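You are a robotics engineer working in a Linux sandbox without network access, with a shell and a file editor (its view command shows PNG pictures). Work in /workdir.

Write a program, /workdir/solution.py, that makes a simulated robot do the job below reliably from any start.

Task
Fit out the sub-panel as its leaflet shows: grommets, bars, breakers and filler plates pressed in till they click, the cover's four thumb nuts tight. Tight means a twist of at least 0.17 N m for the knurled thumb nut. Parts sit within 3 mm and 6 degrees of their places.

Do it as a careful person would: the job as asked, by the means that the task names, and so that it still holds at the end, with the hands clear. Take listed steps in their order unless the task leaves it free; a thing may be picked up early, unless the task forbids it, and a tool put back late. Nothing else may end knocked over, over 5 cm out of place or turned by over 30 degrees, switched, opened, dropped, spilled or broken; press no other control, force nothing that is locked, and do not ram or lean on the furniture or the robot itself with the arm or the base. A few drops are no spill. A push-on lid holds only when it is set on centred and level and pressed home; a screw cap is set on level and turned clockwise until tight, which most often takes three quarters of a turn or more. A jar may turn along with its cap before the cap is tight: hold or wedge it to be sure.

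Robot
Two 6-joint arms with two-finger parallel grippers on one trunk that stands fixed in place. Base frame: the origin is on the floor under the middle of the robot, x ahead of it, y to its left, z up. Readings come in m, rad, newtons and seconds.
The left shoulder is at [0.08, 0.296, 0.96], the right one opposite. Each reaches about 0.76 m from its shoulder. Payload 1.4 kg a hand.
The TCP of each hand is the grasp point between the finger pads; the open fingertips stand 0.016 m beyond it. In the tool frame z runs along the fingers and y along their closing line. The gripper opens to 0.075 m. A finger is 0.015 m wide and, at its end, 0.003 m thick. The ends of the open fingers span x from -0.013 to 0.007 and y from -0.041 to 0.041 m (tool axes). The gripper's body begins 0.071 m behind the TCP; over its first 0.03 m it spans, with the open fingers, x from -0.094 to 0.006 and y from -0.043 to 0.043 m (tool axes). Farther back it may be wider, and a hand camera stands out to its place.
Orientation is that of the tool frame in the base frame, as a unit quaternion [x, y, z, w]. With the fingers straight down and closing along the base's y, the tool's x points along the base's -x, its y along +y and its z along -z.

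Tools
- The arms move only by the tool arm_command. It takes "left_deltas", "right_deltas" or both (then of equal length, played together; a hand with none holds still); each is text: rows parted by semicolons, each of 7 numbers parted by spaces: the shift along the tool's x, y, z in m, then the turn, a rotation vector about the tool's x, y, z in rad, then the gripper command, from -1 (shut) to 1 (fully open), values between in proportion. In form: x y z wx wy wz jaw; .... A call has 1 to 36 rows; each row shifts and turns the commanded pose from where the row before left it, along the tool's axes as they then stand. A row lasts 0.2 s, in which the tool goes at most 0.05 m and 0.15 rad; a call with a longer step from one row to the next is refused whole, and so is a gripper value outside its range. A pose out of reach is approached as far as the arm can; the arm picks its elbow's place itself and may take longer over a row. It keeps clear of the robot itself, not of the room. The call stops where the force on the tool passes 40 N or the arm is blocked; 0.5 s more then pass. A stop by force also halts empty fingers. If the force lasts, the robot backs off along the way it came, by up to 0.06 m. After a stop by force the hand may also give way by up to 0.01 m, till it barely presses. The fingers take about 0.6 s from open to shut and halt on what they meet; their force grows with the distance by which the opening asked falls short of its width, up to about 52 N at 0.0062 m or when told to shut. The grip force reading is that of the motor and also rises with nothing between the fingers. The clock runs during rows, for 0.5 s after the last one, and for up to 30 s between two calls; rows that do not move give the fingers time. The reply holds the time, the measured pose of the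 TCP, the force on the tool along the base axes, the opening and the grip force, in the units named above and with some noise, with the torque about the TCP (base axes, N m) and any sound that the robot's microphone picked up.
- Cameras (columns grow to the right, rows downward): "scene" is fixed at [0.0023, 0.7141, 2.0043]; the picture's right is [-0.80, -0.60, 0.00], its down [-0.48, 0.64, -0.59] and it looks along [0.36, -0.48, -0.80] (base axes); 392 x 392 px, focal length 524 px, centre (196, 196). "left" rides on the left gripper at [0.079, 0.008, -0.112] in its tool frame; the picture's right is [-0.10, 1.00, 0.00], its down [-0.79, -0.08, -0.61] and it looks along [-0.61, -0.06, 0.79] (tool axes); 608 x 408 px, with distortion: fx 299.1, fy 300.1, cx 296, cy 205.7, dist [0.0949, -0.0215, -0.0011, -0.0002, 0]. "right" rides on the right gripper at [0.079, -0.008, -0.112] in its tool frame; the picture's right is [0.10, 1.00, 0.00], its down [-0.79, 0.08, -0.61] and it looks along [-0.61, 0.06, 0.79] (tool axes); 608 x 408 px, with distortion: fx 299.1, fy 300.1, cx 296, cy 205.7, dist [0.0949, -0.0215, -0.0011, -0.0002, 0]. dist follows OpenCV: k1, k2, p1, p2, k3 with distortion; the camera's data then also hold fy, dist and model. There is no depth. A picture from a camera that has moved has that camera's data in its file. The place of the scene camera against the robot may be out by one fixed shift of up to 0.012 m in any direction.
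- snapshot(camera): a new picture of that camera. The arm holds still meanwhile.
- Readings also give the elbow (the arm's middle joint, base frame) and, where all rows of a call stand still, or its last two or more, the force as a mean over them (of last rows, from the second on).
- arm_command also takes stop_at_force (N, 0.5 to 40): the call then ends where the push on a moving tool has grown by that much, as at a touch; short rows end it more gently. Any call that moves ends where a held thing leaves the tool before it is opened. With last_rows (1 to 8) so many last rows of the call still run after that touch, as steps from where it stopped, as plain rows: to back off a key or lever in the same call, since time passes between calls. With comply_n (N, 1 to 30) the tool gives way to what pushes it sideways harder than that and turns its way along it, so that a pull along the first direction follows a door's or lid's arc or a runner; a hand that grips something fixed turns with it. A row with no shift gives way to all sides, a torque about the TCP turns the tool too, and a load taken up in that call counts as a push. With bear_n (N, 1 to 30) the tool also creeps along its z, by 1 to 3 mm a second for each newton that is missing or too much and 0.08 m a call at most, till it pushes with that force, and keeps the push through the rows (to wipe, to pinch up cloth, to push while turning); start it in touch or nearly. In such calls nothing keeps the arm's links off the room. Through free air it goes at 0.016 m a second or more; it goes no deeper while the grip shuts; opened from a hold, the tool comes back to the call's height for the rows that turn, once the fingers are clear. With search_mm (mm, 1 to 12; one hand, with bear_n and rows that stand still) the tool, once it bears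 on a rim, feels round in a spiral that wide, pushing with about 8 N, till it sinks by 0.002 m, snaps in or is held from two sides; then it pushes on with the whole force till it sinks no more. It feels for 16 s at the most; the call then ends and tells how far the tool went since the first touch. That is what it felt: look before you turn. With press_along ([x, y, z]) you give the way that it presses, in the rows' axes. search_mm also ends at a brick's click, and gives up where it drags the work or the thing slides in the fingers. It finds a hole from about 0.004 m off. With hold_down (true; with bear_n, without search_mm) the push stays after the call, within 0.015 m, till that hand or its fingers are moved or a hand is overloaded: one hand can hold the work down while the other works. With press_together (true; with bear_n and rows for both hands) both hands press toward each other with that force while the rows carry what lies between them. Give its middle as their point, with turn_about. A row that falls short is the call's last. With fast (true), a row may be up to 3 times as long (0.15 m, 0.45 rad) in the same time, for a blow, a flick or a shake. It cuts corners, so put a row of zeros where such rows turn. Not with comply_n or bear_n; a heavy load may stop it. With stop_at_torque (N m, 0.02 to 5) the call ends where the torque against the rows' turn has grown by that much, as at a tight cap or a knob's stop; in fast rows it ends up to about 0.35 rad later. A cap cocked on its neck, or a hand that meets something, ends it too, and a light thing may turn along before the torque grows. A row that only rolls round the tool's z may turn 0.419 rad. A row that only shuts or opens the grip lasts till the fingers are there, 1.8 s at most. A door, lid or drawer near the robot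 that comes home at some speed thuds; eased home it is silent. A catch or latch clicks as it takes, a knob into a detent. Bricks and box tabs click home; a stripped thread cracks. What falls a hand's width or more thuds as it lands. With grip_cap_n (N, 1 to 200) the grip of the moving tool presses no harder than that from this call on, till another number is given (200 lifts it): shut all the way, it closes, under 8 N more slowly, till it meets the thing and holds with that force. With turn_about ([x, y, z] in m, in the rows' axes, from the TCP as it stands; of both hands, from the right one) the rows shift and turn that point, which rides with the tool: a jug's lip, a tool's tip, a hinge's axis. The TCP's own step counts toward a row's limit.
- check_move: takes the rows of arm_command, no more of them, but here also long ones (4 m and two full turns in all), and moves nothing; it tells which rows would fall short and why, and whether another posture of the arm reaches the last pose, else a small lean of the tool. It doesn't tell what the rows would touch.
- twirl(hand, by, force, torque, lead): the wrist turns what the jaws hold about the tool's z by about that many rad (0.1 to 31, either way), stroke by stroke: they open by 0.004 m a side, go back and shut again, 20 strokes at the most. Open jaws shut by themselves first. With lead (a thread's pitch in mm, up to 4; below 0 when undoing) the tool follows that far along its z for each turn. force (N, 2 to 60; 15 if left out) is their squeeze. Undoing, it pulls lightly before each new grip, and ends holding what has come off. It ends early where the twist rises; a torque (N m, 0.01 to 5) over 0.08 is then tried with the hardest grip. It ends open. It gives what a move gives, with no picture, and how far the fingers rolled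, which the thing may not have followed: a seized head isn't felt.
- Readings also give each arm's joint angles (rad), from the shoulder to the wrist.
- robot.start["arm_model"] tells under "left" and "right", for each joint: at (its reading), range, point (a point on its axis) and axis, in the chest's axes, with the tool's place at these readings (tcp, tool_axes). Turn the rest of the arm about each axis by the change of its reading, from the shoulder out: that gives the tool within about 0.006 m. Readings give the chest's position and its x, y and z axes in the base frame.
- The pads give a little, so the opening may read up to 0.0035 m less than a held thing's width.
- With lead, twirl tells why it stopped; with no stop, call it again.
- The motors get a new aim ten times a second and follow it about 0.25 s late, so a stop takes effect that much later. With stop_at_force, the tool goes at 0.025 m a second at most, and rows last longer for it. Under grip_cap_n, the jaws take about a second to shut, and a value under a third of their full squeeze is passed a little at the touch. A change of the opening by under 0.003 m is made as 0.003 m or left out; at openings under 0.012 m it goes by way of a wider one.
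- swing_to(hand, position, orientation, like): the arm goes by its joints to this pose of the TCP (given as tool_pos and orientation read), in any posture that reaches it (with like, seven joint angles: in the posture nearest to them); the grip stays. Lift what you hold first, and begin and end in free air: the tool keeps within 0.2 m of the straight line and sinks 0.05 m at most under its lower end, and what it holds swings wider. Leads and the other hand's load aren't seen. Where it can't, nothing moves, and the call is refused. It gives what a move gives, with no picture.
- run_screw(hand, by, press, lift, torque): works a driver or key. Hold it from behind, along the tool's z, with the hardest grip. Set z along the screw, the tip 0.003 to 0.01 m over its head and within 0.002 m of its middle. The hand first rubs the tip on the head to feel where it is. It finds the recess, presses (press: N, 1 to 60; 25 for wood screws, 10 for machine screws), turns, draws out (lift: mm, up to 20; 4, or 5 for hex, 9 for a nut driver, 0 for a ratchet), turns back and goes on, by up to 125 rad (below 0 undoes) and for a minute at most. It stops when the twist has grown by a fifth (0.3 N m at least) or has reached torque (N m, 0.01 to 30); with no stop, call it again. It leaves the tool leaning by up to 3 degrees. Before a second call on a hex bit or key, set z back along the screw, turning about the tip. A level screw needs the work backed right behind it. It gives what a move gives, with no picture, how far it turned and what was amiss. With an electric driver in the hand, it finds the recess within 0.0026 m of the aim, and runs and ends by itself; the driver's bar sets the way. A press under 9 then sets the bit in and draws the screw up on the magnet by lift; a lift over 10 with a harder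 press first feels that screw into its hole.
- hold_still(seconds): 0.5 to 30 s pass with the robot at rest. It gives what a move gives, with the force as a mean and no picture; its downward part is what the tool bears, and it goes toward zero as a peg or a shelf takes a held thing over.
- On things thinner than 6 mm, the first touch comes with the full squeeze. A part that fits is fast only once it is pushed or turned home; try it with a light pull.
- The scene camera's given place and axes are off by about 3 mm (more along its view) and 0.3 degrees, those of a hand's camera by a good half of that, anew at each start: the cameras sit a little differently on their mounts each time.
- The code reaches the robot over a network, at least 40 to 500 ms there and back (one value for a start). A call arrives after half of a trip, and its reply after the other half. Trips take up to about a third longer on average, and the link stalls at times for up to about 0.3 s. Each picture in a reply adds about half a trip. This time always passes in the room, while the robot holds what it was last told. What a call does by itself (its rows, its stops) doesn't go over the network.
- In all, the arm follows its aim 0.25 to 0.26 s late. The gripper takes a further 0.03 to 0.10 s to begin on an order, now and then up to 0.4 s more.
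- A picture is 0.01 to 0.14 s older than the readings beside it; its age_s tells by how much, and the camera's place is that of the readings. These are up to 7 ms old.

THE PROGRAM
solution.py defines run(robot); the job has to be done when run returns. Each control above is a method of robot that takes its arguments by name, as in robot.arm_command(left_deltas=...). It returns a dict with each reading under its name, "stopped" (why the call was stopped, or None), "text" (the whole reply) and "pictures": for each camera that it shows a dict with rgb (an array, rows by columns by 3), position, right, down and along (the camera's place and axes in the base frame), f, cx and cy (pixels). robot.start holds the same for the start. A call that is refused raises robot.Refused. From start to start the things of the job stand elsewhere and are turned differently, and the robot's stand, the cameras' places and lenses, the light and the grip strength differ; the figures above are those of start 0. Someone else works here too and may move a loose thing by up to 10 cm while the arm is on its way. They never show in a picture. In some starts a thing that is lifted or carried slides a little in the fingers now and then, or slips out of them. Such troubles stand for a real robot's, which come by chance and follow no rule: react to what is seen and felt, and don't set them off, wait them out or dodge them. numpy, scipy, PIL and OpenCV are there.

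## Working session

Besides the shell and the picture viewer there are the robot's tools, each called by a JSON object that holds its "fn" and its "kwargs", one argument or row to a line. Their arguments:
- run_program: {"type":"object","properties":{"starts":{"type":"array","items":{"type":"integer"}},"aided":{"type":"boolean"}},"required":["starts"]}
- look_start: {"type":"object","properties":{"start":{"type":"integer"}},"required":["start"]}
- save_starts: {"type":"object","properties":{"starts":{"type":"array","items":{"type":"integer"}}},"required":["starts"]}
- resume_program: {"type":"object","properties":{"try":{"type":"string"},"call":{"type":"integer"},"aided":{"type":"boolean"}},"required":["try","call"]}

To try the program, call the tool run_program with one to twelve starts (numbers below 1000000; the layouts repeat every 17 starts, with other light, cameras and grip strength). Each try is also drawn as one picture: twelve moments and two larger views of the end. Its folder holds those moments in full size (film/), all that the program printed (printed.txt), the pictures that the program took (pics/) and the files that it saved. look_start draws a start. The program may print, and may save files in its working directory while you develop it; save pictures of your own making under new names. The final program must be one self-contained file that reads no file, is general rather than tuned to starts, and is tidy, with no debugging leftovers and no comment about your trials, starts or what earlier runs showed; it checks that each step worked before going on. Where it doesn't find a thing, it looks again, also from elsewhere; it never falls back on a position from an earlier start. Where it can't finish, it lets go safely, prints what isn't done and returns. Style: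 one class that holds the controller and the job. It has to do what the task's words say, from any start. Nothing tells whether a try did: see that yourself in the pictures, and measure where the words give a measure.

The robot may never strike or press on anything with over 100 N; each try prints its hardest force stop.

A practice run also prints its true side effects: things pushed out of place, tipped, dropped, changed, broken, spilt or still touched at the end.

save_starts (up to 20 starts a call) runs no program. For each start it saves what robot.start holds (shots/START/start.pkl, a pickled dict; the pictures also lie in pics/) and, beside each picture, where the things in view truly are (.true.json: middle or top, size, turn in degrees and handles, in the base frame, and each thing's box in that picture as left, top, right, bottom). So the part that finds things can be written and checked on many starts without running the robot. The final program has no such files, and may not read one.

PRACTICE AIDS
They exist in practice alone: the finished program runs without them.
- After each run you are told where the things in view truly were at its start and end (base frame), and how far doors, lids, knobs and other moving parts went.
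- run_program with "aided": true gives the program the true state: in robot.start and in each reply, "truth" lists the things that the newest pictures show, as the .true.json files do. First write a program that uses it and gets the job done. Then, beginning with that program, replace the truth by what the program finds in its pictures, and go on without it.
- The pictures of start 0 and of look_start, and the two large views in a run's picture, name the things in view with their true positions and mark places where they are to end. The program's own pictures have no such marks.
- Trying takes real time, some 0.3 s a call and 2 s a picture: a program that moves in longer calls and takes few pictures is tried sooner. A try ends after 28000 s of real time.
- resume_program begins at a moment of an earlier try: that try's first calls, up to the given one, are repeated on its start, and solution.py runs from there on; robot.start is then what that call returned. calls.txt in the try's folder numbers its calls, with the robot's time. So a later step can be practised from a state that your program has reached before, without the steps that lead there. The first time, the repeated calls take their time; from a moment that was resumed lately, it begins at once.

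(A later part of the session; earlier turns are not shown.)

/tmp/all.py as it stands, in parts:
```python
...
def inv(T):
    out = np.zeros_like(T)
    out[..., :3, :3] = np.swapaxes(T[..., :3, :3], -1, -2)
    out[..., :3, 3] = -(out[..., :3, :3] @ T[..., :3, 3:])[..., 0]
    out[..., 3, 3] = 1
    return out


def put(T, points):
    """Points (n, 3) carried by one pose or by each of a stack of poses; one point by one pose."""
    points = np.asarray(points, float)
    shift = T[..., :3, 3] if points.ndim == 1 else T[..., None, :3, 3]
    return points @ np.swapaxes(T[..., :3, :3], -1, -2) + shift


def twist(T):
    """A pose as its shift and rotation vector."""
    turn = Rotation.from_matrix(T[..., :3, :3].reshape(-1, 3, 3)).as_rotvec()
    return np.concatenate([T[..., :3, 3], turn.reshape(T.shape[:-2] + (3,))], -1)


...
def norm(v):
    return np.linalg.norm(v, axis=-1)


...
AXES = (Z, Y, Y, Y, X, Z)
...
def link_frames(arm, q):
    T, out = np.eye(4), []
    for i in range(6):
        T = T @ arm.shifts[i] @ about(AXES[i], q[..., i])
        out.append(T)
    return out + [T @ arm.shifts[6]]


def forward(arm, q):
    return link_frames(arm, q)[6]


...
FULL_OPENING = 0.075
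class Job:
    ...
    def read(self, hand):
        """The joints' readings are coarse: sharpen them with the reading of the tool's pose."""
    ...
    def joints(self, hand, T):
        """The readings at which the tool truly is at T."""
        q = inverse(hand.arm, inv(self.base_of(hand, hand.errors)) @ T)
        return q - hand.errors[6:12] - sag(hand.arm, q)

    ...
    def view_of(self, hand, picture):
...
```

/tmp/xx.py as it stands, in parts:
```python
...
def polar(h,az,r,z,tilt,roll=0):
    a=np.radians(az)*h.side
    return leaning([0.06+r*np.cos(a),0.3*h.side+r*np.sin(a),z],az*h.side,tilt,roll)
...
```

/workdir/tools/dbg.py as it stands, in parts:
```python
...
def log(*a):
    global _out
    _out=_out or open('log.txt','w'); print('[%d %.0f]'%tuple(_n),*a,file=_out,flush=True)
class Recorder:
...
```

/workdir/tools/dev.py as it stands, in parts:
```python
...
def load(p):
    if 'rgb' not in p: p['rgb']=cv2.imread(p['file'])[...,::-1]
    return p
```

```bash
cd /workdir; cat src/c_models.py src/d_parts.py src/e_job.py
```

```text
# ---------------------------------------------------------------- the things of the job

TABLE_Z = 0.74
PANEL_HEIGHT = 18
PITCH, SLOT_Y, SLOT_Z = 26.3, 15.4, 10.6
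HOLES = [(-75.2, 81.2), (0, 81.2), (75.2, 81.2)]
SEAT_X, SEAT_Y = 65.2, -64.1
STUDS = [(-147.4, -87.4), (147.4, 87.4), (147.4, -87.4), (-147.4, 87.4)]
RIM = 62.2


def panel_shape():
    """x runs to the right, y to the back, z up from the panel's floor."""
    solids = [box('steel', 330.6, 210.6, (-2.5, 0), step=8), box('board', 361, 236.6, (-PANEL_HEIGHT, -2.5), step=8),
              box('black', 272, (-21.5, 52.3), (0, SLOT_Z), step=5)]
    for s, paint in ((-1, 'white'), (1, 'green')):
        solids += [box('steel', (s * 162.4, s * 165.3), 210.6, (0, RIM), step=6),
                   box('steel', 330.6, (s * 102.4, s * 105.3), (0, RIM), step=6),
                   box('black', 272, (SLOT_Y + s * 32.5, SLOT_Y + s * 36.9), (SLOT_Z, 18), step=5),
                   box(paint, (s * SEAT_X - 49.7, s * SEAT_X + 49.7), (SEAT_Y - 12.7, SEAT_Y + 12.7), (0, 8), step=4)]
    for x, y in STUDS:
        solids += [box('steel', np.sign(x) * np.array([132, 165.3]), np.sign(y) * np.array([72, 105.3]), (RIM - 1, RIM)),
                   rod('metal', (x, y), 4.9, (RIM, RIM + 18.2))]
    solids += [rod('hole', at, 20.5, (0, 0.1), sides=24) for at in HOLES]
    for k in range(-5, 6):
        x = k * PITCH
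        solids.append(box('black', (x - 2.2, x + 2.2), (-21.5, 52.3), (SLOT_Z, 17.5), edges=abs(k) == 5, step=5))
        if k < 5:
            solids.append(box('copper', (x + 6.65, x + 19.65), (24.4, 47.7), (SLOT_Z, SLOT_Z + 0.1), step=3.5))
    return shape(solids)


def finger_solids(side):
    """One finger in the tool's frame, with its pad on y = 0; rows are x, z and its inner and outer y."""
    pieces = [[(-5.7, 15, 0, 2.2), (6.6, 15, 0, 2.2), (7.9, -14, 0, 6.6), (-27, -14, 0, 6.6)],
              [(7.9, -14, 0, 6.6), (-27, -14, 0, 6.6), (8, -55, 2.9, 23.5), (-50, -55, 0, 23.5), (-46, -35, 0, 14)],
              [(8.5, -55, 2, 24), (-98, -46, 0, 24), (-60, -42, 0, 21), (9, -68, 2, 24), (-98, -68, 0, 24)]]
    return [solid('hand', [(x, side * y, z) for x, z, *ys in rows for y in ys], step=2, edges=i < 2)
            for i, rows in enumerate(pieces)]


PANEL = panel_shape()
FINGERS = {side: shape(finger_solids(side)) for side in (-1, 1)}
PALM = shape([box('hand', (-94, 9), 92, (-101, -57), edges=False), rod('hand', (-44, 0), 58, (-165, -101), edges=False)])
TABLE = shape([box('wood', 2000, 2000, (-20, 0), edges=False)])
PANEL_DOTS = speckles(PANEL, 1600)
PANEL_DOTS = PANEL_DOTS[(PANEL_DOTS[:, 5] > 0.5) | (PANEL_DOTS[:, 4] < -0.5)]




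DIM = dict(  #dbg
 breaker=dict(w=25.0, l=72.4, fw=18.9, f0=-31.9, f1=31.8, fh=8.5, bh=48.5, nw=23.5, nl=44.9, nh=63.2, tw=16.1, tl=11.5, ty=-1.9, th=75.0, tc=1.0, lw=22.8, l0=8.0, l1=21.5, sy=-29.9, sd=8.8, sh=2.3, cw=11.5, c0=29.5, c1=42.4, extra=26.3),  #dbg
 bar=dict(l=90.0, w=16.0, h=9.5, bl=85.3, bw=11.2, bh=21, hz=15.5, hd=3.8, hp=10.4, sd=6, top=23),  #dbg
 grommet=dict(d=27.0, h=21.0, f=8.9, s=19.3, s0=17.0, c=2.0, hole=11.9),  #dbg
 nut=dict(d=24.0, h=15.0, f=5.3, s=14.0, hole=4.4),  #dbg
 filler=dict(w=25.0, l=54.0, p0=6.0, p1=9.2, fw=20.0, fl=45.2, hw=9.4, hl=27.7, h=19.0),  #dbg
 cover=dict(w=330.0, d=210.0, t=1.5, wx=133.3, w0=-8.2, w1=41.6, yl=149.5, y0=66.8, y1=82.0, ll=201.2, l0=-90.5, l1=-53.8, hl=67.6, h0=-35.5, h1=-24.0, h=22.0, hx=147.3, hy=87.1, hd=8.1))  #dbg


def breaker_shape(paint, poles, g=None):
    g = NS(**(g or DIM['breaker']))
    more = g.extra * (poles - 1)
    toggle = [(x * (g.tw + more - 2 * c) / 2, g.ty + y * (g.tl - 2 * c) / 2, z) for x, y in grid((-1, 1), (-1, 1))
              for z, c in ((g.nh, 0), (g.th - g.tc, 0), (g.th, g.tc))]
    solids = [box('black', g.w + more, g.l, (g.fh, g.bh)),
              box('black', g.nw + more, g.nl, (g.bh, g.nh)), solid(paint, toggle, step=2),
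              box(paint, g.lw + more, (g.l0, g.l1), (g.nh, g.nh + 0.1), step=2)]
    for x in (np.arange(poles) - (poles - 1) / 2) * g.extra:
        solids += [box('black', (x - g.fw / 2, x + g.fw / 2), (g.f0, g.f1), (0, g.fh)), rod('brass', (x, g.sy), g.sd, (g.bh, g.bh + g.sh), sides=12),
                   box('metal', (x - g.cw / 2, x + g.cw / 2), (-g.l / 2 - 0.2, -g.l / 2), (g.c0, g.c1))]
    return shape(solids)


def bar_shape(paint, g=None):
    g = NS(**(g or DIM['bar']))
    solids = [box(paint, g.l, g.w, (0, g.h), step=2), box('metal', g.bl, g.bw, (g.h, g.bh), step=2)]
    for x in (np.arange(8) - 3.5) * g.hp:
        solids += [rod('black', (x, g.hz), g.hd, (-g.bw / 2 - 0.1, g.bw / 2 + 0.1), Y, 8),
                   rod('metal', (x, 0), g.sd, (g.bh, g.top), sides=8, edges=False)]
    return shape(solids)


def grommet_shape(g=None):
    g = NS(**(g or DIM['grommet']))
    return shape([rod('white', (0, 0), g.s, (0, g.f), sides=24), rod('white', (0, 0), g.d, (g.f, g.h), sides=32),
                  rod('black', (0, 0), g.hole, (g.h, g.h + 0.1))])


def nut_shape(g=None):
    g = NS(**(g or DIM['nut']))
    return shape([rod('metal', (0, 0), g.s, (0, g.f)), rod('metal', (0, 0), g.d, (g.f, g.h), sides=32),
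                  rod('black', (0, 0), g.hole, (g.h, g.h + 0.1))])


def filler_shape(g=None):
    g = NS(**(g or DIM['filler']))
    return shape([box('black', g.fw, g.fl, (0, g.p0), step=2), box('black', g.w, g.l, (g.p0, g.p1), step=2),
                  box('black', g.hw, g.hl, (g.p1, g.h), step=2)])


def cover_shape(g=None):
    g = NS(**(g or DIM['cover']))
    top = (g.t, g.t + 0.1)
    solids = [box('steel', g.w, (-g.d / 2, g.w0), (0, g.t), step=5), box('steel', g.w, (g.w1, g.d / 2), (0, g.t), step=5),
              box('steel', (-g.w / 2, -g.wx), (g.w0, g.w1), (0, g.t), step=5),
              box('steel', (g.wx, g.w / 2), (g.w0, g.w1), (0, g.t), step=5),
              box('black', g.hl, (g.h0, g.h1), (g.t, g.h)), box('yellow', g.yl, (g.y0, g.y1), top, step=4),
              box('white', g.ll, (g.l0, g.l1), top, step=4)]
    return shape(solids + [rod('wood', at, g.hd, top, sides=12) for at in grid((-g.hx, g.hx), (-g.hy, g.hy))])


def lit(dots, pose):
    """The dots that can show when a part rests thus; the shaded sides of light things tell little."""
    up = dots[:, 3:6] @ pose[Z, :3]
    weight = np.where((up > 0.5) | ~np.isin(dots[:, 6], [PAINT['white'], PAINT['metal']]), 1, 0.3)
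    return np.c_[dots[:, :7], dots[:, 7] * weight][up > -0.5]


def kind(name, model, count, turns, ways):
    """turns: how many yaws look alike (0: all); ways: the turns that bring it from upright to each way it can rest."""
    corners = np.vstack([s.pts for s in model.solids])
    middle = (model.low + model.high) / 2
    radius = norm((corners - middle)[:, :2]).max()
    dots, few = speckles(model, 60 + 5000 * radius), speckles(model, 1600 * radius)
    poses = [frame(turn=turn) @ frame(-middle) for turn in ways]
    rests = [NS(pose=lifted(T, -put(T, corners)[:, Z].min()), dots=lit(dots, T), few=lit(few, T),
                key=lit(dots[np.isin(dots[:, 6], COLOURS)][::4], T)) for T in poses]
    return NS(name=name, model=model, count=count, turns=turns, rests=rests, middle=middle, radius=radius, few=few,
              step=max(0.007, radius / 10))


UPRIGHT, QUARTER = (0, 0, 0), np.pi / 2
ON_SIDES = [UPRIGHT, (0, QUARTER, 0), (0, -QUARTER, 0)]
KINDS = {k.name: k for k in (
    kind('cover', cover_shape(), 1, 1, [UPRIGHT]),
    kind('30 A breaker', breaker_shape('green', 2), 1, 1, ON_SIDES),
    kind('20 A breaker', breaker_shape('red', 1), 3, 1, ON_SIDES),
    kind('15 A breaker', breaker_shape('blue', 1), 3, 1, ON_SIDES),
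    kind('neutral bar', bar_shape('white'), 1, 2, [UPRIGHT, (QUARTER, 0, 0), (-QUARTER, 0, 0)]),
    kind('ground bar', bar_shape('green'), 1, 2, [UPRIGHT, (QUARTER, 0, 0), (-QUARTER, 0, 0)]),
    kind('filler plate', filler_shape(), 2, 2, [UPRIGHT]),
    kind('grommet', grommet_shape(), 3, 0, [UPRIGHT]),
    kind('thumb nut', nut_shape(), 4, 0, [UPRIGHT]))}
FAMILIES = [[kind for name, kind in KINDS.items() if name.endswith(ends)]
            for ends in ('cover', 'breaker', ('bar', 'plate'), ('grommet', 'nut'))]


def overlap(a, b):
    """Whether two parts would take up the same room."""
    for one, other in ((a, b), (b, a)) if norm(a.pose[:3, 3] - b.pose[:3, 3]) < 2 * (a.kind.radius + b.kind.radius) else ():
        pts, model = put(inv(other.pose) @ one.pose, one.kind.few[:, :3]), other.kind.model
        if ((pts > model.low + (0.003, 0.003, -0.001)) & (pts < model.high - (0.003, 0.003, -0.001))).all(1).mean() > 0.15:
            return True
    return False


# ---------------------------------------------------------------- the controller and the job

# An arm's reading errors: its base (shift, turn), its joints' zeros, its camera's mount (shift, turn).
ERROR_MEAN = np.r_[0, 0, 0, 0, -0.016, 0, 0, 0.01, 0.015, -0.017, np.zeros(8)]
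ERROR_SPREAD = np.r_[[0.002] * 3, 0.006, 0.008, 0.003, 0.015, 0.012, 0.015, 0.05, 0.04, 0.04, [0.002] * 3, [0.004] * 3]
BACKLASH = 0.0022
FULL_OPENING = 0.075


class Job:
    def __init__(self, robot):
        self.robot, self.reading = robot, robot.start
        self.hands = [self.new_hand(name, side) for name, side in (('left', 1), ('right', -1))]
        self.panel, self.sightings, self.parts = None, [], []

    # ------------------------------------------------------------ readings and calibration

    def new_hand(self, name, side):
        arm = arm_geometry(self.reading['arm_model'][name], np.array([0, 0, 0.96]))
        hand = NS(name=name, side=side, arm=arm, errors=ERROR_MEAN.copy(), play=0.0, q=None, jaw=1.0, held=None,
                  mount_fits=[])
        self.read(hand)
        hand.aim = hand.q.copy()
        hand.mount = inv(forward(arm, hand.q)) @ develop(self.reading['pictures'][name]).read
        return hand

    def read(self, hand):
        """The joints' readings are coarse: sharpen them with the reading of the tool's pose."""
        r, arm = {key[len(hand.name) + 1:]: v for key, v in self.reading.items() if key.startswith(hand.name)}, hand.arm
        q = (np.array(r['joint angles'])[JOINTS] - arm.zero) * arm.sign
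        back = inv(forward(arm, q))
        weight = 1 / np.repeat([1.2e-4, 1e-3], 3)
        J = twist(back @ forward(arm, q + 1e-4 * np.eye(6))).T * 1e4 * weight[:, None]
        miss = twist(back @ frame(r['tool_pos'], Rotation.from_quat(r['orientation']).as_rotvec())) * weight
        q += np.linalg.solve(J.T @ J + np.eye(6) / 4e-4 ** 2, J.T @ miss)
        if hand.q is not None:
            hand.play = np.clip(hand.play + hand.q[0] - q[0], -BACKLASH, BACKLASH)
        hand.q, hand.width, hand.force, hand.moment = q, r['width'], np.array(r['force']), np.array(r['moment'])

    @staticmethod
    def base_of(hand, errors):
        return hand.arm.shifts[0] @ untwist(errors[:6]) @ inv(hand.arm.shifts[0])

    def tool(self, hand, q=None, play=None, errors=None):
        """Where the tool truly is at these readings."""
        q, errors = hand.q if q is None else q, hand.errors if errors is None else errors
        play = np.multiply.outer(hand.play if play is None else play, np.eye(6)[0])
        return self.base_of(hand, errors) @ forward(hand.arm, q + errors[6:12] + sag(hand.arm, q) + play)

    def joints(self, hand, T):
        """The readings at which the tool truly is at T."""
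        q = inverse(hand.arm, inv(self.base_of(hand, hand.errors)) @ T)
        return q - hand.errors[6:12] - sag(hand.arm, q)

    def camera_mount(self, hand, errors=None):
        return hand.mount @ untwist((hand.errors if errors is None else errors)[12:])

    def fingers(self, width):
        gap = (width if width > 0.001 else -0.0015) / 2
        return [(FINGERS[side], frame((0, side * gap, 0))) for side in (-1, 1)] + [(PALM, np.eye(4))]

    def view_of(self, hand, picture):
        view = develop(picture)
        view.hand, view.play, view.width = hand, hand.play, hand.width
        view.q = inverse(hand.arm, view.read @ inv(hand.mount))
        back = inv(self.camera_mount(hand))
        hit = cast([(model, back @ T) for model, T in self.fingers(hand.width)], rays_at(view, coarse_pixels(view)))
        blocked = (hit.thing >= 0).reshape(-1, len(range(0, view.size[0], COARSE))).astype(np.uint8)
        view.whole = view.valid
        view.valid = view.whole & (cv2.dilate(cv2.resize(blocked, view.size), np.ones((9, 9))) == 0)
        return self.locate(view)

    def locate(self, view):
        view.pose = self.tool(view.hand, view.q, view.play) @ self.camera_mount(view.hand)
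        return view

    def sight_panel(self, view, found):
        """Keep a fit of the panel for the calibration; a little is allowed for what the arm's model lacks."""
        loose = np.linalg.inv(found.info + stiffness(1, 1)) + np.linalg.inv(stiffness(4e-4, 0.0015))
        self.sightings.append(NS(hand=view.hand, q=view.q, play=view.play, back=inv(found.T),
                                 root=np.linalg.cholesky(np.linalg.inv(loose)).T))

    def calibrate(self):
        """Fit the panel's place and both arms' reading errors to all sightings of the panel."""
        stacks = [[np.array([getattr(s, key) for s in self.sightings if s.hand is hand])
                   for key in ('q', 'play', 'back', 'root')] for hand in self.hands]

        def place(x):
            return frame((x[0], x[1], TABLE_Z + PANEL_HEIGHT / 1000), (0, 0, x[2]))

        def misses(x):
            errors = x[3:].reshape(2, -1)
            out = [((errors - ERROR_MEAN) / ERROR_SPREAD).ravel()]
            for hand, e, (q, play, back, root) in zip(self.hands, errors, stacks):
                out += [m.root @ twist(m.back @ inv(self.camera_mount(hand, e))) for m in hand.mount_fits]
                if len(q):
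                    seen = inv(self.tool(hand, q, play, e) @ self.camera_mount(hand, e)) @ place(x)
                    out.append(np.einsum('nij,nj->ni', root, twist(back @ seen)).ravel())
            return np.concatenate(out)

        start = np.r_[twist(self.panel)[[0, 1, 5]], self.hands[0].errors, self.hands[1].errors]
        x = settle_fit(misses, start, len(start) - 3)
        self.panel = place(x)
        self.hands[0].errors, self.hands[1].errors = x[3:].reshape(2, -1)
        self.misses = misses(x)  #dbg

    def fit_mount(self, view):
        """The open fingers in a picture tell how the camera sits on the hand."""
        hand = view.hand
        pair = shape([solid('hand', put(T, s.pts) * 1000, step=2)
                      for model, T in self.fingers(view.width)[:2] for s in model.solids[:2]])
        lower = NS(**{**vars(view), 'valid': view.whole & (np.arange(view.size[1]) < view.centre[1] + 90)[:, None]})
        found = fit(lower, pair, inv(hand.mount), prior=stiffness(0.02, 0.004), reaches=(5, 3, 2))
        if found and found.score > 0.4:
            loose = np.linalg.inv(found.info + stiffness(0.02, 0.004)) + np.linalg.inv(stiffness(4e-4, 0.002))
            hand.mount_fits.append(NS(back=inv(found.T), root=np.linalg.cholesky(np.linalg.inv(loose)).T))

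    # ------------------------------------------------------------ finding the panel

    def spot_panel(self, view):
        """Search one view for the panel, by its colours and then by its edges."""
        view.suits = rate_paints(view)
        explain(view, [(TABLE, frame((0, 0, TABLE_Z)))])
        trials = grid(np.arange(0.25, 0.76, 0.025), np.arange(-0.4, 0.41, 0.025), np.radians(np.arange(-150, -29, 12)))
        poses = flat_poses(trials, TABLE_Z + PANEL_HEIGHT / 1000)
        gain, area = gains(view, PANEL_DOTS, poses)
        if area[gain.argmax()] < 15000:
            return None
        T = inv(view.pose) @ poses[gain.argmax()]
        for span, count, blur in (((0.045, 0.045, 0.21), (17, 17, 11), 2.5), ((0.008, 0.008, 0.04), (7, 7, 7), 1.5)):
            poses = T @ flat_poses(grid(*[np.linspace(-1, 1, n) for n in count]) * span, 0)
            T = poses[edge_gains(view, outline(view, PANEL, T), poses, blur).argmax()]
        view.coarse, view.best = T, (gain.max(), area[gain.argmax()])  #dbg
        found = fit(view, PANEL, T, reaches=(10, 8, 6, 4, 3, 2, 1.5))
        return found if found and found.score > 0.45 and found.count > 400 else None
```

```bash
cd /workdir; cat src/f_motion.py src/g_find.py; cat tools/dev.py tools/x1.py tools/t10.py tools/t4.py tools/dbg.py tools/build.py
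```

```text
    # ------------------------------------------------------------ moving

    def send(self, hand, path, **options):
        """Command a list of postures, one a row; gives why the arm stopped, if it did."""
        for i in range(0, len(path), 36):
            poses = forward(hand.arm, np.vstack([hand.aim, path[i:i + 36]]))
            rows = np.c_[twist(inv(poses[:-1]) @ poses[1:]), np.full(len(poses) - 1, hand.jaw)]
            text = ';'.join(' '.join(f'{v:.6f}' for v in row) for row in rows)
            self.reading = self.robot.arm_command(**{hand.name + '_deltas': text}, **options)
            for each in self.hands:
                self.read(each)
            hand.aim = hand.q.copy() if self.reading['stopped'] else np.array(path[i:i + 36][-1])
            if self.reading['stopped']:
                log('stopped:', self.reading['stopped'])  #dbg
                return self.reading['stopped']
        return None

    def glide(self, hand, postures, step=0.04, **options):
        """Go through these postures, easing in and out."""
        knots = np.vstack([hand.aim, postures])
        fine = np.vstack([np.linspace(a, b, 12, endpoint=False) for a, b in zip(knots, knots[1:])] + [knots[-1]])
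        poses = forward(hand.arm, fine)
        moves = twist(inv(poses[:-1]) @ poses[1:])
        rows = np.r_[0, np.cumsum(np.maximum(norm(moves[:, :3]) / step, norm(moves[:, 3:]) / min(0.13, 5 * step)) + 1e-9)]
        count = int(np.ceil(rows[-1])) + (2 if rows[-1] > 1 else 0)
        pace = np.minimum(np.minimum(np.arange(count), np.arange(count)[::-1]) + 0.7, 2.2)
        times = np.cumsum(pace) / pace.sum() * rows[-1]
        return self.send(hand, np.array([np.interp(times, rows, column) for column in fine.T]).T, **options)

    def set_jaw(self, hand, width, **options):
        hand.jaw = float(np.clip(2 * width / FULL_OPENING - 1, -1, 1))
        return self.send(hand, [hand.aim], **options)

    def snapshot(self, hand):
        return self.view_of(hand, self.robot.snapshot(camera=hand.name)['pictures'][hand.name])

    def rates(self, hand, q, point=(0, 0, 0)):
        """Shift of a point of the tool, and its turn, per turn of each joint (base axes)."""
        F = link_frames(hand.arm, q)
        axes = np.array([F[j][:3, AXES[j]] for j in range(6)])
        return np.c_[np.cross(axes, put(F[6], point) - np.array([T[:3, 3] for T in F[:6]])), axes].T

    # ------------------------------------------------------------ finding the parts

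    def scene(self, without=None):
        return [(TABLE, frame((0, 0, TABLE_Z))), (PANEL, self.panel)] + [
            (part.kind.model, part.pose) for part in self.parts if part is not without]

    def around(self, view, pose, without=None):
        """What may hide or border a thing at this pose, in the camera's frame."""
        back, toward = inv(view.pose), pose[:3, 3] - view.pose[:3, 3]
        things = self.scene(without)
        offsets = np.array([put(T, model.corners.mean(0)) for model, T in things]) - view.pose[:3, 3]
        reach = np.array([norm(model.high - model.low) / 2 + 0.09 for model, _ in things])
        near = norm(np.cross(offsets, toward / norm(toward))) < reach
        return [(model, back @ T) for (model, T), keep in zip(things, near) if keep]

    @staticmethod
    def total_gain(views, dots, poses):
        total = np.zeros(len(poses))
        for view in views:
            P = put(inv(view.pose), poses[:, :3, 3])
            seen = np.flatnonzero((np.abs(pixels(view, P) - view.size / 2) < view.size / 2 + 40).all(1) & (norm(P) < 0.65))
            for some in np.array_split(seen, len(seen) // 2000 + 1):
                gain, area = gains(view, dots, poses[some])
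                total[some] += gain - area
        return total

    def seeds(self, views):
        """Places on the table where the pictures show something that is not yet accounted for."""
        spots = put(self.panel, np.c_[grid(np.arange(-0.6, 0.6, 0.007), np.arange(-0.28, 0.23, 0.007), [-0.008])])
        total, count = np.zeros(len(spots)), np.full(len(spots), 1e-3)
        for view in views:
            P = put(inv(view.pose), spots)
            u, v = (pixels(view, P) / COARSE + 0.5).clip(0, np.array(view.depth.shape[::-1]) - 1).astype(int).T
            weight = (P[:, Z] < view.depth[v, u] + 0.003) * (P[:, Z] > 0) * (norm(P) < 0.65) / norm(P) ** 4
            total, count = total + weight * view.gain[v, u].max(1), count + weight
        return spots[total / count > 1.0, :2]

    def refine(self, views, offer):
        """Climb from a rough pose on the table to the best gain near it."""
        kind, place = offer.kind, twist(offer.pose @ inv(offer.rest.pose))[[0, 1, 5]]
        steps = grid((0, -0.5, 0.5), (0, -0.5, 0.5), np.array([0, -1, 1]) / kind.radius if kind.turns else [0])
        for span in (1, 1, 0.5, 0.5, 0.25):
            places = place + span * kind.step * steps
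            gain = self.total_gain(views, offer.rest.dots, flat_poses(places, TABLE_Z) @ offer.rest.pose)
            place = places[gain.argmax()]
        offer.pose, offer.merit = flat_poses(place, TABLE_Z) @ offer.rest.pose, gain.max()

    def fit_lying(self, view, part, reaches=(6, 3, 1.5)):
        """Fit a part that lies on something level to one view's edges."""
        prior, up = stiffness(0.006, 0.08 if part.kind.turns else 0.002), part.pose[Z, :3]
        prior += np.kron(np.diag([1, 0]), np.outer(up, up)) / 0.001 ** 2
        prior += np.kron(np.diag([0, 1]), np.eye(3) - np.outer(up, up)) / 0.004 ** 2
        return fit(view, part.kind.model, inv(view.pose) @ part.pose, self.around(view, part.pose, part), prior, reaches)

    def sharpen(self, views, part):
        """Set a lying part's pose from the edges in the nearest views; gives how well they agree with it."""
        middle, found = put(part.pose, part.kind.middle), []
        for view in sorted(views, key=lambda view: norm(view.pose[:3, 3] - middle)):
            f = self.fit_lying(view, part) if len(found) < 3 else None
            if f and f.count > len(part.kind.model.marks) / 14:
                if f.score < 0.25 and not found:
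                    return f.score
                shift = view.pose @ f.T @ inv(part.pose)
                found.append([*(put(shift, middle) - middle)[:2], twist(shift)[5], f.score, f.count / f.T[Z, 3] ** 4])
        if not found:
            return 0
        found = np.array(found)
        x, y, yaw = np.average(found[:, :3], 0, found[:, 4] * found[:, 3] ** 4 + 1e-9)
        part.pose = frame(middle + (x, y, 0)) @ about(Z, yaw) @ frame(-middle) @ part.pose
        return np.average(found[:, 3], 0, found[:, 4])

    def find_parts(self, views):
        """Add the parts that are not yet known. The best offer is checked ever more closely till it is taken or dropped."""
        for view in views:
            explain(view, self.scene())
        for family in FAMILIES:
            seeds = self.seeds(views)
            offers = [offer for kind in family if self.missing(kind) and len(seeds) for offer in self.offers(views, kind, seeds)]
            patience = 60 * sum(self.missing(kind) for kind in family)
            while offers and patience:
                patience -= 1
                best = offers.pop(np.argmax([offer.merit for offer in offers]))
                if best.stage == 0:
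                    self.refine(views, best)
                elif best.stage == 1:
                    best.score = self.sharpen(views, best)
                    best.merit = self.total_gain(views, best.rest.dots, best.pose[None])[0] * min(1, best.score / 0.62) ** 2
                else:
                    log('found', best.kind.name, put(best.pose, best.kind.middle).round(3), f'{best.score:.2f} {best.merit:.0f}')  #dbg
                    self.parts.append(best)
                    for view in views:
                        explain(view, [(best.kind.model, best.pose)], afresh=False)
                    offers = [offer for offer in offers if self.missing(offer.kind) and not overlap(offer, best)]
                    continue
                best.stage += 1
                twin = any(o.kind is best.kind and o.stage >= best.stage and norm(twist(inv(o.pose) @ best.pose) * (1, 1, 1, 0.03, 0.03, 0.03)) < 0.003 for o in offers)
                if best.merit > 0 and best.score > 0.35 and not twin and not any(overlap(best, part) for part in self.parts):
                    offers.append(best)

    def missing(self, kind):
        return kind.count - sum(part.kind is kind for part in self.parts)

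    def offers(self, views, kind, seeds):
        """Rough poses of a kind of part that suit the pictures better than those next to them."""
        yaws = np.arange(0, 2 * np.pi / kind.turns, min(0.35, 2 * kind.step / kind.radius)) if kind.turns else np.zeros(1)
        seeds = np.unique(np.round(seeds / kind.step), axis=0) * kind.step
        places = np.c_[np.repeat(seeds, len(yaws), 0), np.tile(yaws, len(seeds))]
        found = []
        for rest in kind.rests:
            poses = flat_poses(places, TABLE_Z) @ rest.pose
            gain = np.zeros(len(poses))
            likely = self.total_gain(views, rest.key, poses) > 0 if len(rest.key) else gain == 0
            gain[likely] = self.total_gain(views, rest.few, poses[likely])
            while gain.max() > 0:
                i = gain.argmax()
                found.append(NS(kind=kind, rest=rest, pose=poses[i], merit=gain[i], stage=0, score=1))
                same_way = np.cos((places[:, 2] - places[i, 2]) * kind.turns) > 0.7
                gain[(norm(places[:, :2] - places[i, :2]) < 2.5 * kind.step) & same_way] = 0
        return found
import pickle, glob, sys, time
import build,os
open('/tmp/all.py','w').write(build.src); exec(compile(build.src,'/tmp/all.py','exec'))
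np.set_printoptions(suppress=True,linewidth=200)
def log(*a):
    if os.environ.get('V'): print(*a)
def draw(v, items, scale=2, crop=None, gamma=1):
    im = cv2.resize((255*(v.rgb/255.)**gamma).astype(np.uint8), None, fx=scale, fy=scale, interpolation=cv2.INTER_CUBIC)
    for uv, col in items:
        for p in uv: cv2.circle(im, tuple(int(x) for x in np.round(((p + 0.5) * scale - 0.5) * 8)), 6, col, -1, cv2.LINE_AA, 3)
    if crop is not None: 
        c=[int(max(0,x)*scale) for x in crop]; im = im[c[1]:c[3], c[0]:c[2]]
    return np.ascontiguousarray(cv2.rotate(im, cv2.ROTATE_180)[..., ::-1])
def sheet(ims,cols,out='/tmp/m.png',labels=None):
    H=max(i.shape[0] for i in ims);W=max(i.shape[1] for i in ims)
    ims=[cv2.copyMakeBorder(i,0,H-i.shape[0],0,W-i.shape[1],0) for i in ims]
    for i,l in zip(ims,labels or []): cv2.putText(i,str(l),(3,13),0,0.42,(0,255,255),1)
    while len(ims)%cols: ims.append(np.zeros_like(ims[0]))
    cv2.imwrite(out,np.vstack([np.hstack(ims[i:i+cols]) for i in range(0,len(ims),cols)]))
def tcp(last,h): return frame(last[h+'_tool_pos'],Rotation.from_quat(last[h+'_orientation']).as_rotvec())
def records(run,pics=False):
    out=[]; f=open(f'/workdir/runs/{run}/rec.pkl','rb')
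    while True:
        try: out.append(pickle.load(f))
        except (EOFError,pickle.UnpicklingError): break
    if pics:
        files={c:sorted(glob.glob(f'/workdir/runs/{run}/pics/*_{c}.png'),key=lambda f:int(f.split('/')[-1].split('_')[0])) for c in('left','right','scene')}
        for i,r in enumerate(out):
            for c,p in r[2].get('pictures',{}).items():
                p['file']=files[c].pop(0)
                if pics==True or i==0: load(p)
    return out
def load(p):
    if 'rgb' not in p: p['rgb']=cv2.imread(p['file'])[...,::-1]
    return p
DOWN=np.diag([-1.,1,-1,1])
def leaning(p,az,tilt,roll=0): return frame(p)@about(2,np.radians(az))@about(1,-np.radians(tilt))@DOWN@about(2,np.radians(roll))
def polar(h,az,r,z,tilt,roll=0):
    a=np.radians(az)*h.side
    return leaning([0.06+r*np.cos(a),0.3*h.side+r*np.sin(a),z],az*h.side,tilt,roll)
def quick_survey(J):
    V=[]
    for h in J.hands:
        J.fit_mount(J.view_of(h,J.reading['pictures'][h.name]) if 'pictures' in J.reading and h.name in J.reading['pictures'] else J.snapshot(h))
    for h in J.hands: h.jaw=-1; J.glide(h,[J.joints(h,polar(h,0,.16,1.0,0))])
    for h in J.hands:
        for p in [(0,.16,1.0,0),(0,.30,1.02,10),(5,.36,1.04,25),(-20,.34,1.04,25),(-22,.2,1.0,3)]:
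            J.glide(h,[J.joints(h,polar(h,*p))]); V.append(J.snapshot(h))
        J.glide(h,[J.joints(h,polar(h,0,.16,1.0,0))])
    for v in V:
        f=J.spot_panel(v)
        if f:
            if J.panel is None: J.panel=v.pose@f.T
            J.sight_panel(v,f)
    J.calibrate(); J.sightings=[]
    for v in V:
        J.locate(v); f=fit(v,PANEL,inv(v.pose)@J.panel)
        if f and f.score>0.45 and f.count>250: J.sight_panel(v,f)
    J.calibrate(); [J.locate(v) for v in V]
    return V
from t5 import *
def compare(J,TR):
    A=np.array([put(p.pose,p.kind.middle) for p in J.parts]); B=np.array([t['centre'] for t in TR]); M=np.eye(2); o=np.zeros(2)
    for it in range(3):
        d=norm((A[:,None,:2]@M+o)-B[None,:,:2]); j=d.argmin(0); ok=d.min(0)<0.025/(1+it*0.6); a,b=A[j[ok],:2],B[ok,:2]
        u,_,vt=np.linalg.svd((a-a.mean(0)).T@(b-b.mean(0))); M=u@vt; o=b.mean(0)-a.mean(0)@M
    out=[];err=[]
    for t,jj,dd in zip(TR,j,d.min(0)):
        p=J.parts[jj]; tilt=np.degrees(np.arccos(p.pose[2,2].clip(-1,1))); k=tkind(t)
        dy=(np.degrees(twist(p.pose)[5])-t['yaw']+180/max(1,k.turns))%(360/max(1,k.turns))-180/max(1,k.turns) if t['tilt']<5 and k.turns else 0
        if dd>0.006 or p.kind is not k or abs(tilt-t['tilt'])>10 or abs(dy)>5: out.append(f"BAD {k.name} {t['centre']} tilt {t['tilt']} -> "+(f"{p.kind.name} d={dd*1000:.0f} tilt {tilt:.0f} dyaw {dy:.0f} sc {p.score:.2f}" if dd<0.02 else 'none'))
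        else: err.append(dd*1000)
    return out,err
if __name__=='__main__':
  for s in eval(sys.argv[1]):
    J,V=calibrated(s); t=time.time()
    for v in V: v.suits=rate_paints(v)
    J.find_parts(V); out,err=compare(J,truths(V))
    print(s,'%.0fs'%(time.time()-t),len(J.parts),'err %.1f %.1f'%(np.mean(err),np.max(err)),[k.name for k in KINDS.values() if J.missing(k)],*['%s %.2f/%.0f'%(f[0].name[-5:],min([p.score for p in J.parts if p.kind in f],default=0),min([p.merit for p in J.parts if p.kind in f],default=0)) for f in FAMILIES])
    for o in out[:4]: print('    ',o)
    pickle.dump([(p.kind.name,p.pose) for p in J.parts],open(f'/workdir/data/parts_s{s}.pkl','wb'))
from t1 import *
def calibrated(s):
    J,V=survey(s); J.panel,E=pickle.load(open(f'/workdir/data/cal_s{s}.pkl','rb'))
    for h,e in zip(J.hands,E): h.errors=e
    for v in V: J.locate(v)
    return J,V
def truths(V):
    out={}
    for v in V:
        for t in v.truth: out[t['name'],tuple(t['centre'])]=t
    return list(out.values())
def top(v,T,w,h,z,k=2.5):
    g=grid(np.arange(h*k)/-k+h/2,np.arange(w*k)/k-w/2)[:,::-1]/1000
    uv=pixels(v,put(inv(v.pose)@T,np.c_[g,np.full(len(g),z/1000)]))
    return sample(v.rgb,uv).reshape(int(h*k),int(w*k),3)[...,::-1].copy()
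if __name__=='__main__':
    ims=[]
    for s in(1,10,6,11):
        J,V=calibrated(s); c=[t for t in truths(V) if 'cover' in t['name']][0]; T=frame([*c['centre'][:2],0.74],[0,0,np.radians(c['yaw'])])
        for v in sorted(V,key=lambda v:norm(pixels(v,put(inv(v.pose),T[:3,3]))-(300,90)))[:1]:
            im=top(v,T,360,240,2,2)
            for x in range(-150,151,50): cv2.line(im,(360+2*x,0),(360+2*x,8),(0,0,255))
            for y in range(-100,101,20): cv2.line(im,(0,240-2*y),(720,240-2*y),(0,0,255)) if y==0 else cv2.line(im,(355,240-2*y),(365,240-2*y),(0,0,255))
            ims.append(im)
    sheet(ims,2)
import pickle as _pickle, time as _time
np.set_printoptions(suppress=True,linewidth=200)
_out=None; _rec=None; _n=[0,0.0]
def log(*a):
    global _out
    _out=_out or open('log.txt','w'); print('[%d %.0f]'%tuple(_n),*a,file=_out,flush=True)
class Recorder:
    def __init__(s,robot):
        s.r=robot; s.Refused=robot.Refused; s.start=robot.start; s.f=open('rec.pkl','wb'); s.keep('start',{},robot.start)
    def keep(s,name,k,r):
        _pickle.dump((name,k,{a:({c:{x:y for x,y in p.items() if x!='rgb'} for c,p in b.items()} if a=='pictures' else b) for a,b in r.items()}),s.f); s.f.flush()
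        _n[1]=r.get('time',_n[1])
    def __getattr__(s,name):
        def call(**k):
            r=getattr(s.r,name)(**k); _n[0]+=1; s.keep(name,k,r); return r
        return call
import glob,sys,re
src=''.join(open(f).read() for f in sorted(glob.glob('/workdir/src/[a-y]_*.py')))
if __name__=='__main__':
    tail=open(sys.argv[1]).read() if len(sys.argv)>1 else ''
    open('/workdir/solution.py','w').write(src+'\n'+open('/workdir/tools/dbg.py').read()+'\n'+tail)
```

View /workdir/start0/pics/000_scene.png

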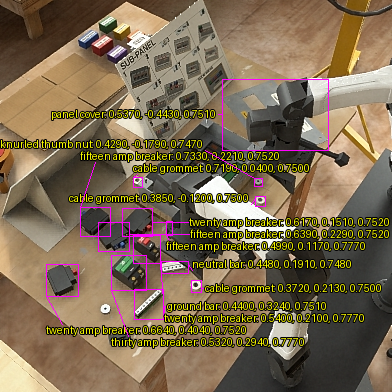

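```bash
cd /workdir; cat > src/f_motion.py <<'EOF'

    # ------------------------------------------------------------ moving

    def send(self, hand, aims, **options):
        """Command a list of postures, one a row; gives why the arm stopped, if it did."""
        for i in range(0, len(aims), 36):
            poses, before = forward(hand.arm, np.vstack([hand.aim, aims[i:i + 36]])), hand.q
            rows = np.c_[twist(inv(poses[:-1]) @ poses[1:]), np.full(len(poses) - 1, hand.jaw)]
            text = ';'.join(' '.join(f'{v:.6f}' for v in row) for row in rows)
            self.reading = self.robot.arm_command(**{hand.name + '_deltas': text}, **options)
            for each in self.hands:
                self.read(each)
            hand.aim = hand.q.copy() if self.reading['stopped'] else np.array(aims[i:i + 36][-1])
            if self.reading['stopped']:
                log('stopped:', self.reading['stopped'])  #dbg
                return self.reading['stopped']
        return None

    def glide(self, hand, postures, step=0.04, **options):
        """Aim through these postures, easing in and out."""
        knots = np.vstack([hand.aim, postures])
        fine = np.vstack([np.linspace(a, b, 12, endpoint=False) for a, b in zip(knots, knots[1:])] + [knots[-1]])
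        poses = forward(hand.arm, fine)
        moves = twist(inv(poses[:-1]) @ poses[1:])
        rows = np.r_[0, np.cumsum(np.maximum(norm(moves[:, :3]) / step, norm(moves[:, 3:]) / min(0.13, 5 * step)) + 1e-9)]
        count = int(np.ceil(rows[-1])) + (2 if rows[-1] > 1 else 0)
        pace = np.minimum(np.minimum(np.arange(count), np.arange(count)[::-1]) + 0.7, 2.2)
        times = np.cumsum(pace) / pace.sum() * rows[-1]
        return self.send(hand, np.array([np.interp(times, rows, column) for column in fine.T]).T, **options)

    def set_jaw(self, hand, width, **options):
        hand.jaw = float(np.clip(2 * width / FULL_OPENING - 1, -1, 1))
        return self.send(hand, [hand.aim], **options)

    def snapshot(self, hand):
        return self.view_of(hand, self.robot.snapshot(camera=hand.name)['pictures'][hand.name])

    def rates(self, hand, q, point=(0, 0, 0)):
        """Shift of a point of the tool, and its turn, per turn of each joint (base axes)."""
        F = link_frames(hand.arm, q)
        axes = np.array([F[j][:3, AXES[j]] for j in range(6)])
        return np.c_[np.cross(axes, put(F[6], point) - np.array([T[:3, 3] for T in F[:6]])), axes].T
EOF
cat > /tmp/x.py <<'EOF'
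def run(robot):
    J=Job(Recorder(robot)); out=[]; rs=np.random.default_rng(1)
    for h in J.hands: h.jaw=-1; J.glide(h,[J.joints(h,polar(h,0,.16,1.0,0))])
    h=J.hands[1]
    for p in [(-25,.5,0.97,30),(0,.33,0.97,10,60)]:
        q0=J.joints(h,polar(h,*p)); J.glide(h,[q0])
        for j in range(6):
            for s in(1,-1):
                for k in range(12):
                    a=h.aim.copy(); a[j]+=s*(0.004 if j==1 else 0.002 if j<3 else 0.004); J.send(h,[a]); out.append((0,j,h.aim.copy(),h.q.copy()))
        for k in range(10):
            J.send(h,[h.aim]); out.append((1,0,h.aim.copy(),h.q.copy()))
        for k in range(30):
            J.glide(h,[q0+rs.normal(size=6)*0.01],step=0.004); out.append((2,0,h.aim.copy(),h.q.copy()))
            J.send(h,[h.aim]*2); out.append((3,0,h.aim.copy(),h.q.copy()))
    _pickle.dump(out,open('out.pkl','wb'))
EOF
cat tools/x1.py /tmp/x.py > /tmp/xx.py; python3 tools/build.py /tmp/xx.py
```

```text
(no output)
```

{"fn": "run_program", "kwargs": {
  "starts": [0]
}}

```text
start 0: the program ran to its end; ended at 486 s after 432 calls; force stops 0; side effects: none; picture: runs/014_start0/film.png
truly, at the start (base frame, m): panel cover middle [0.537, -0.443, 0.751], turned -25.0 degrees; cable grommet middle [0.719, 0.04, 0.75], turned -68.0 degrees; cable grommet middle [0.372, 0.213, 0.75], turned 136.0 degrees; cable grommet middle [0.385, -0.12, 0.75], turned 62.0 degrees; neutral bar middle [0.448, 0.191, 0.748], turned -132.0 degrees; ground bar middle [0.44, 0.324, 0.751], turned -96.0 degrees; twenty amp breaker middle [0.617, 0.151, 0.752], turned 1.0 degrees; fifteen amp breaker middle [0.733, 0.221, 0.752], turned 177.0 degrees; fifteen amp breaker middle [0.639, 0.229, 0.752], turned -16.0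 degrees; twenty amp breaker middle [0.664, 0.404, 0.752], turned 66.0 degrees; fifteen amp breaker middle [0.499, 0.117, 0.777], turned -83.0 degrees; twenty amp breaker middle [0.54, 0.21, 0.777], turned -90.0 degrees; thirty amp breaker middle [0.532, 0.294, 0.777], turned -89.0 degrees; knurled thumb nut middle [0.429, -0.179, 0.747], turned 51.0 degrees; knurled thumb nut middle [0.413, 0.03, 0.747], turned -26.0 degrees; knurled thumb nut middle [0.432, -0.018, 0.747], turned 163.0 degrees
truly, at the end (base frame, m): panel cover middle [0.537, -0.443, 0.751], turned -25.0 degrees; cable grommet middle [0.719, 0.04, 0.75], turned -68.0 degrees; cable grommet middle [0.372, 0.213, 0.75], turned 136.0 degrees; cable grommet middle [0.385, -0.12, 0.75], turned 62.0 degrees; neutral bar middle [0.448, 0.191, 0.748], turned -132.0 degrees; ground bar middle [0.44, 0.324, 0.751], turned -96.0 degrees; twenty amp breaker middle [0.617, 0.151, 0.752], turned 1.0 degrees; fifteen amp breaker middle [0.733, 0.221, 0.752], turned 177.0 degrees; fifteen amp breaker middle [0.639, 0.229, 0.752], turned -16.0 degrees; twenty amp breaker middle [0.664, 0.404, 0.752], turned 66.0 degrees; fifteen amp breaker middle [0.499, 0.117, 0.777], turned -83.0 degrees; twenty amp breaker middle [0.54, 0.21, 0.777], turned -90.0 degrees; thirty amp breaker middle [0.532, 0.294, 0.777], turned -89.0 degrees; knurled thumb nut middle [0.429, -0.179, 0.747], turned 51.0 degrees; knurled thumb nut middle [0.413, 0.03, 0.747], turned -26.0 degrees; knurled thumb nut middle [0.432, -0.018, 0.747], turned 163.0 degrees
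```

```bash
cd /workdir; cat > /tmp/a.py <<'EOF'
import pickle,numpy as np
np.set_printoptions(suppress=True,linewidth=200,precision=1)
o=pickle.load(open('/workdir/runs/014_start0/out.pkl','rb'))
n=len(o)//2
for part in(o[:n],o[n:]):
    print('---')
    for j in range(6):
        r=[x for x in part if x[0]==0 and x[1]==j]
        print(j,'e',np.round([(x[2]-x[3])[j]*1e3 for x in r]).astype(int), 'others sd',np.array([x[3] for x in r]).std(0)*1e3)
    r=[x for x in part if x[0]==1]; print('still',np.array([x[3] for x in r]).std(0)*1e3)
    r2=np.array([x[3] for x in part if x[0]==2]); r3=np.array([x[3] for x in part if x[0]==3]); A=np.array([x[2] for x in part if x[0]==3])
    print('creep',(r3-r2).std(0)*1e3)
    d=np.diff(r3,axis=0); e=(A-r3)[1:]
    for j in range(6):
        up,dn=d[:,j]>0.002,d[:,j]<-0.002
        print(j,'up %.1f+-%.1f dn %.1f+-%.1f'%(e[up,j].mean()*1e3,e[up,j].std()*1e3,e[dn,j].mean()*1e3,e[dn,j].std()*1e3))
EOF
python3 /tmp/a.py
```

```text
---
0 e [ 2  3  3  4  2  2  4  3  1  2  3  1  0 -1 -2 -1 -4 -5 -6 -6 -7 -7 -7 -6] others sd [6.6 1.5 1.3 2.4 0.5 1.7]
1 e [ 12  15  11  15  10  14  14  15  12  12  15  10   6   1  -3  -6 -10 -14 -14 -16 -20 -12 -15 -19] others sd [ 1.  14.9  4.5  2.4  1.2  0.5]
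2 e [  3   5   5  -1   1   2   4  -1 -10  -7  -5  -3  -5  -3  -5   5   1   0   2  -2   2   1  -1  -1] others sd [0.6 3.8 9.7 2.3 0.6 0.1]
3 e [ 3  2  6  3  7  7 10  1  5  3  7  7  0 -6  4  0 -3  0 -4 -8 -3 -5 -6 -3] others sd [ 0.9  0.7  1.1 13.1  1.3  0.1]
4 e [ 5  7  8 12  2  6 11  2  6 10  8 13  8  4  2 -2 -6 -5 -7 -8 -5 -9 -9 -6] others sd [ 1.   0.5  1.1  1.7 12.1  1.2]
5 e [  5   9   5   9   5   9   6   9   6  10   7   2  -2  -3  -5  -8 -12  -3  -7  -7 -11  -3  -7 -11] others sd [ 0.7  0.2  1.6  1.3  0.5 14.3]
still [0.  0.1 0.  0.  0.  0. ]
creep [0.4 0.3 0.3 0.4 0.4 0.4]
0 up 2.1+-1.5 dn -3.3+-1.3
1 up 3.6+-2.1 dn -14.0+-0.1
2 up 3.0+-2.8 dn 0.2+-4.0
3 up 3.1+-3.7 dn -1.3+-3.7
4 up 5.1+-2.9 dn -3.1+-2.3
5 up 5.5+-2.1 dn -3.8+-2.4
---
0 e [-3  0  0  2  1  2  2  1  3  5  4  4  2  1  1 -1 -3 -5 -2 -4 -2 -4 -2 -6] others sd [5.2 0.8 0.4 1.8 1.1 1.3]
1 e [ -4   0   4   4   8   5   9   6   3   7   4   9   4   0  -4  -7 -11 -14 -18 -17 -17 -14 -14 -16] others sd [ 0.4 11.7  2.4  1.3  0.2  0.3]
2 e [ 8  9  3  5  7  9 11  8 10  4  4  7  5  3  1  0 -2 -2 -2 -3 -3 -5  0 -2] others sd [0.5 1.6 7.1 1.5 0.2 0.2]
3 e [ 5  7  7 10 14  2  6  7 10  7 11 15 11  7  3  4  0 -2 -6 -6 -6 -6 -7 -5] others sd [ 0.6  0.7  1.4 11.3  0.7  0.1]
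4 e [  4   5   2   6  10   2   6  10  14   4   8  12   8   4   0  -1  -5  -7 -11  -3  -7 -11  -3  -7] others sd [ 1.3  0.1  0.2  1.1 11.8  1.2]
5 e [ 4  1  5  4  1  3  7  6  5  2  3  4 -2  0 -4 -6 -9 -8 -9 -8 -5 -8 -7 -9] others sd [ 0.9  0.3  0.4  0.5  0.9 13.3]
still [0.6 0.1 0.  0.  0.1 0.6]
creep [0.5 0.4 0.3 0.3 0.4 0.6]
0 up 1.1+-2.0 dn -5.2+-1.3
1 up 3.9+-1.8 dn -13.2+-0.2
2 up 5.6+-4.4 dn -3.7+-3.7
3 up 6.3+-3.0 dn -2.5+-2.8
4 up 2.9+-2.2 dn -5.8+-1.8
5 up 0.9+-1.8 dn -5.5+-1.7
```

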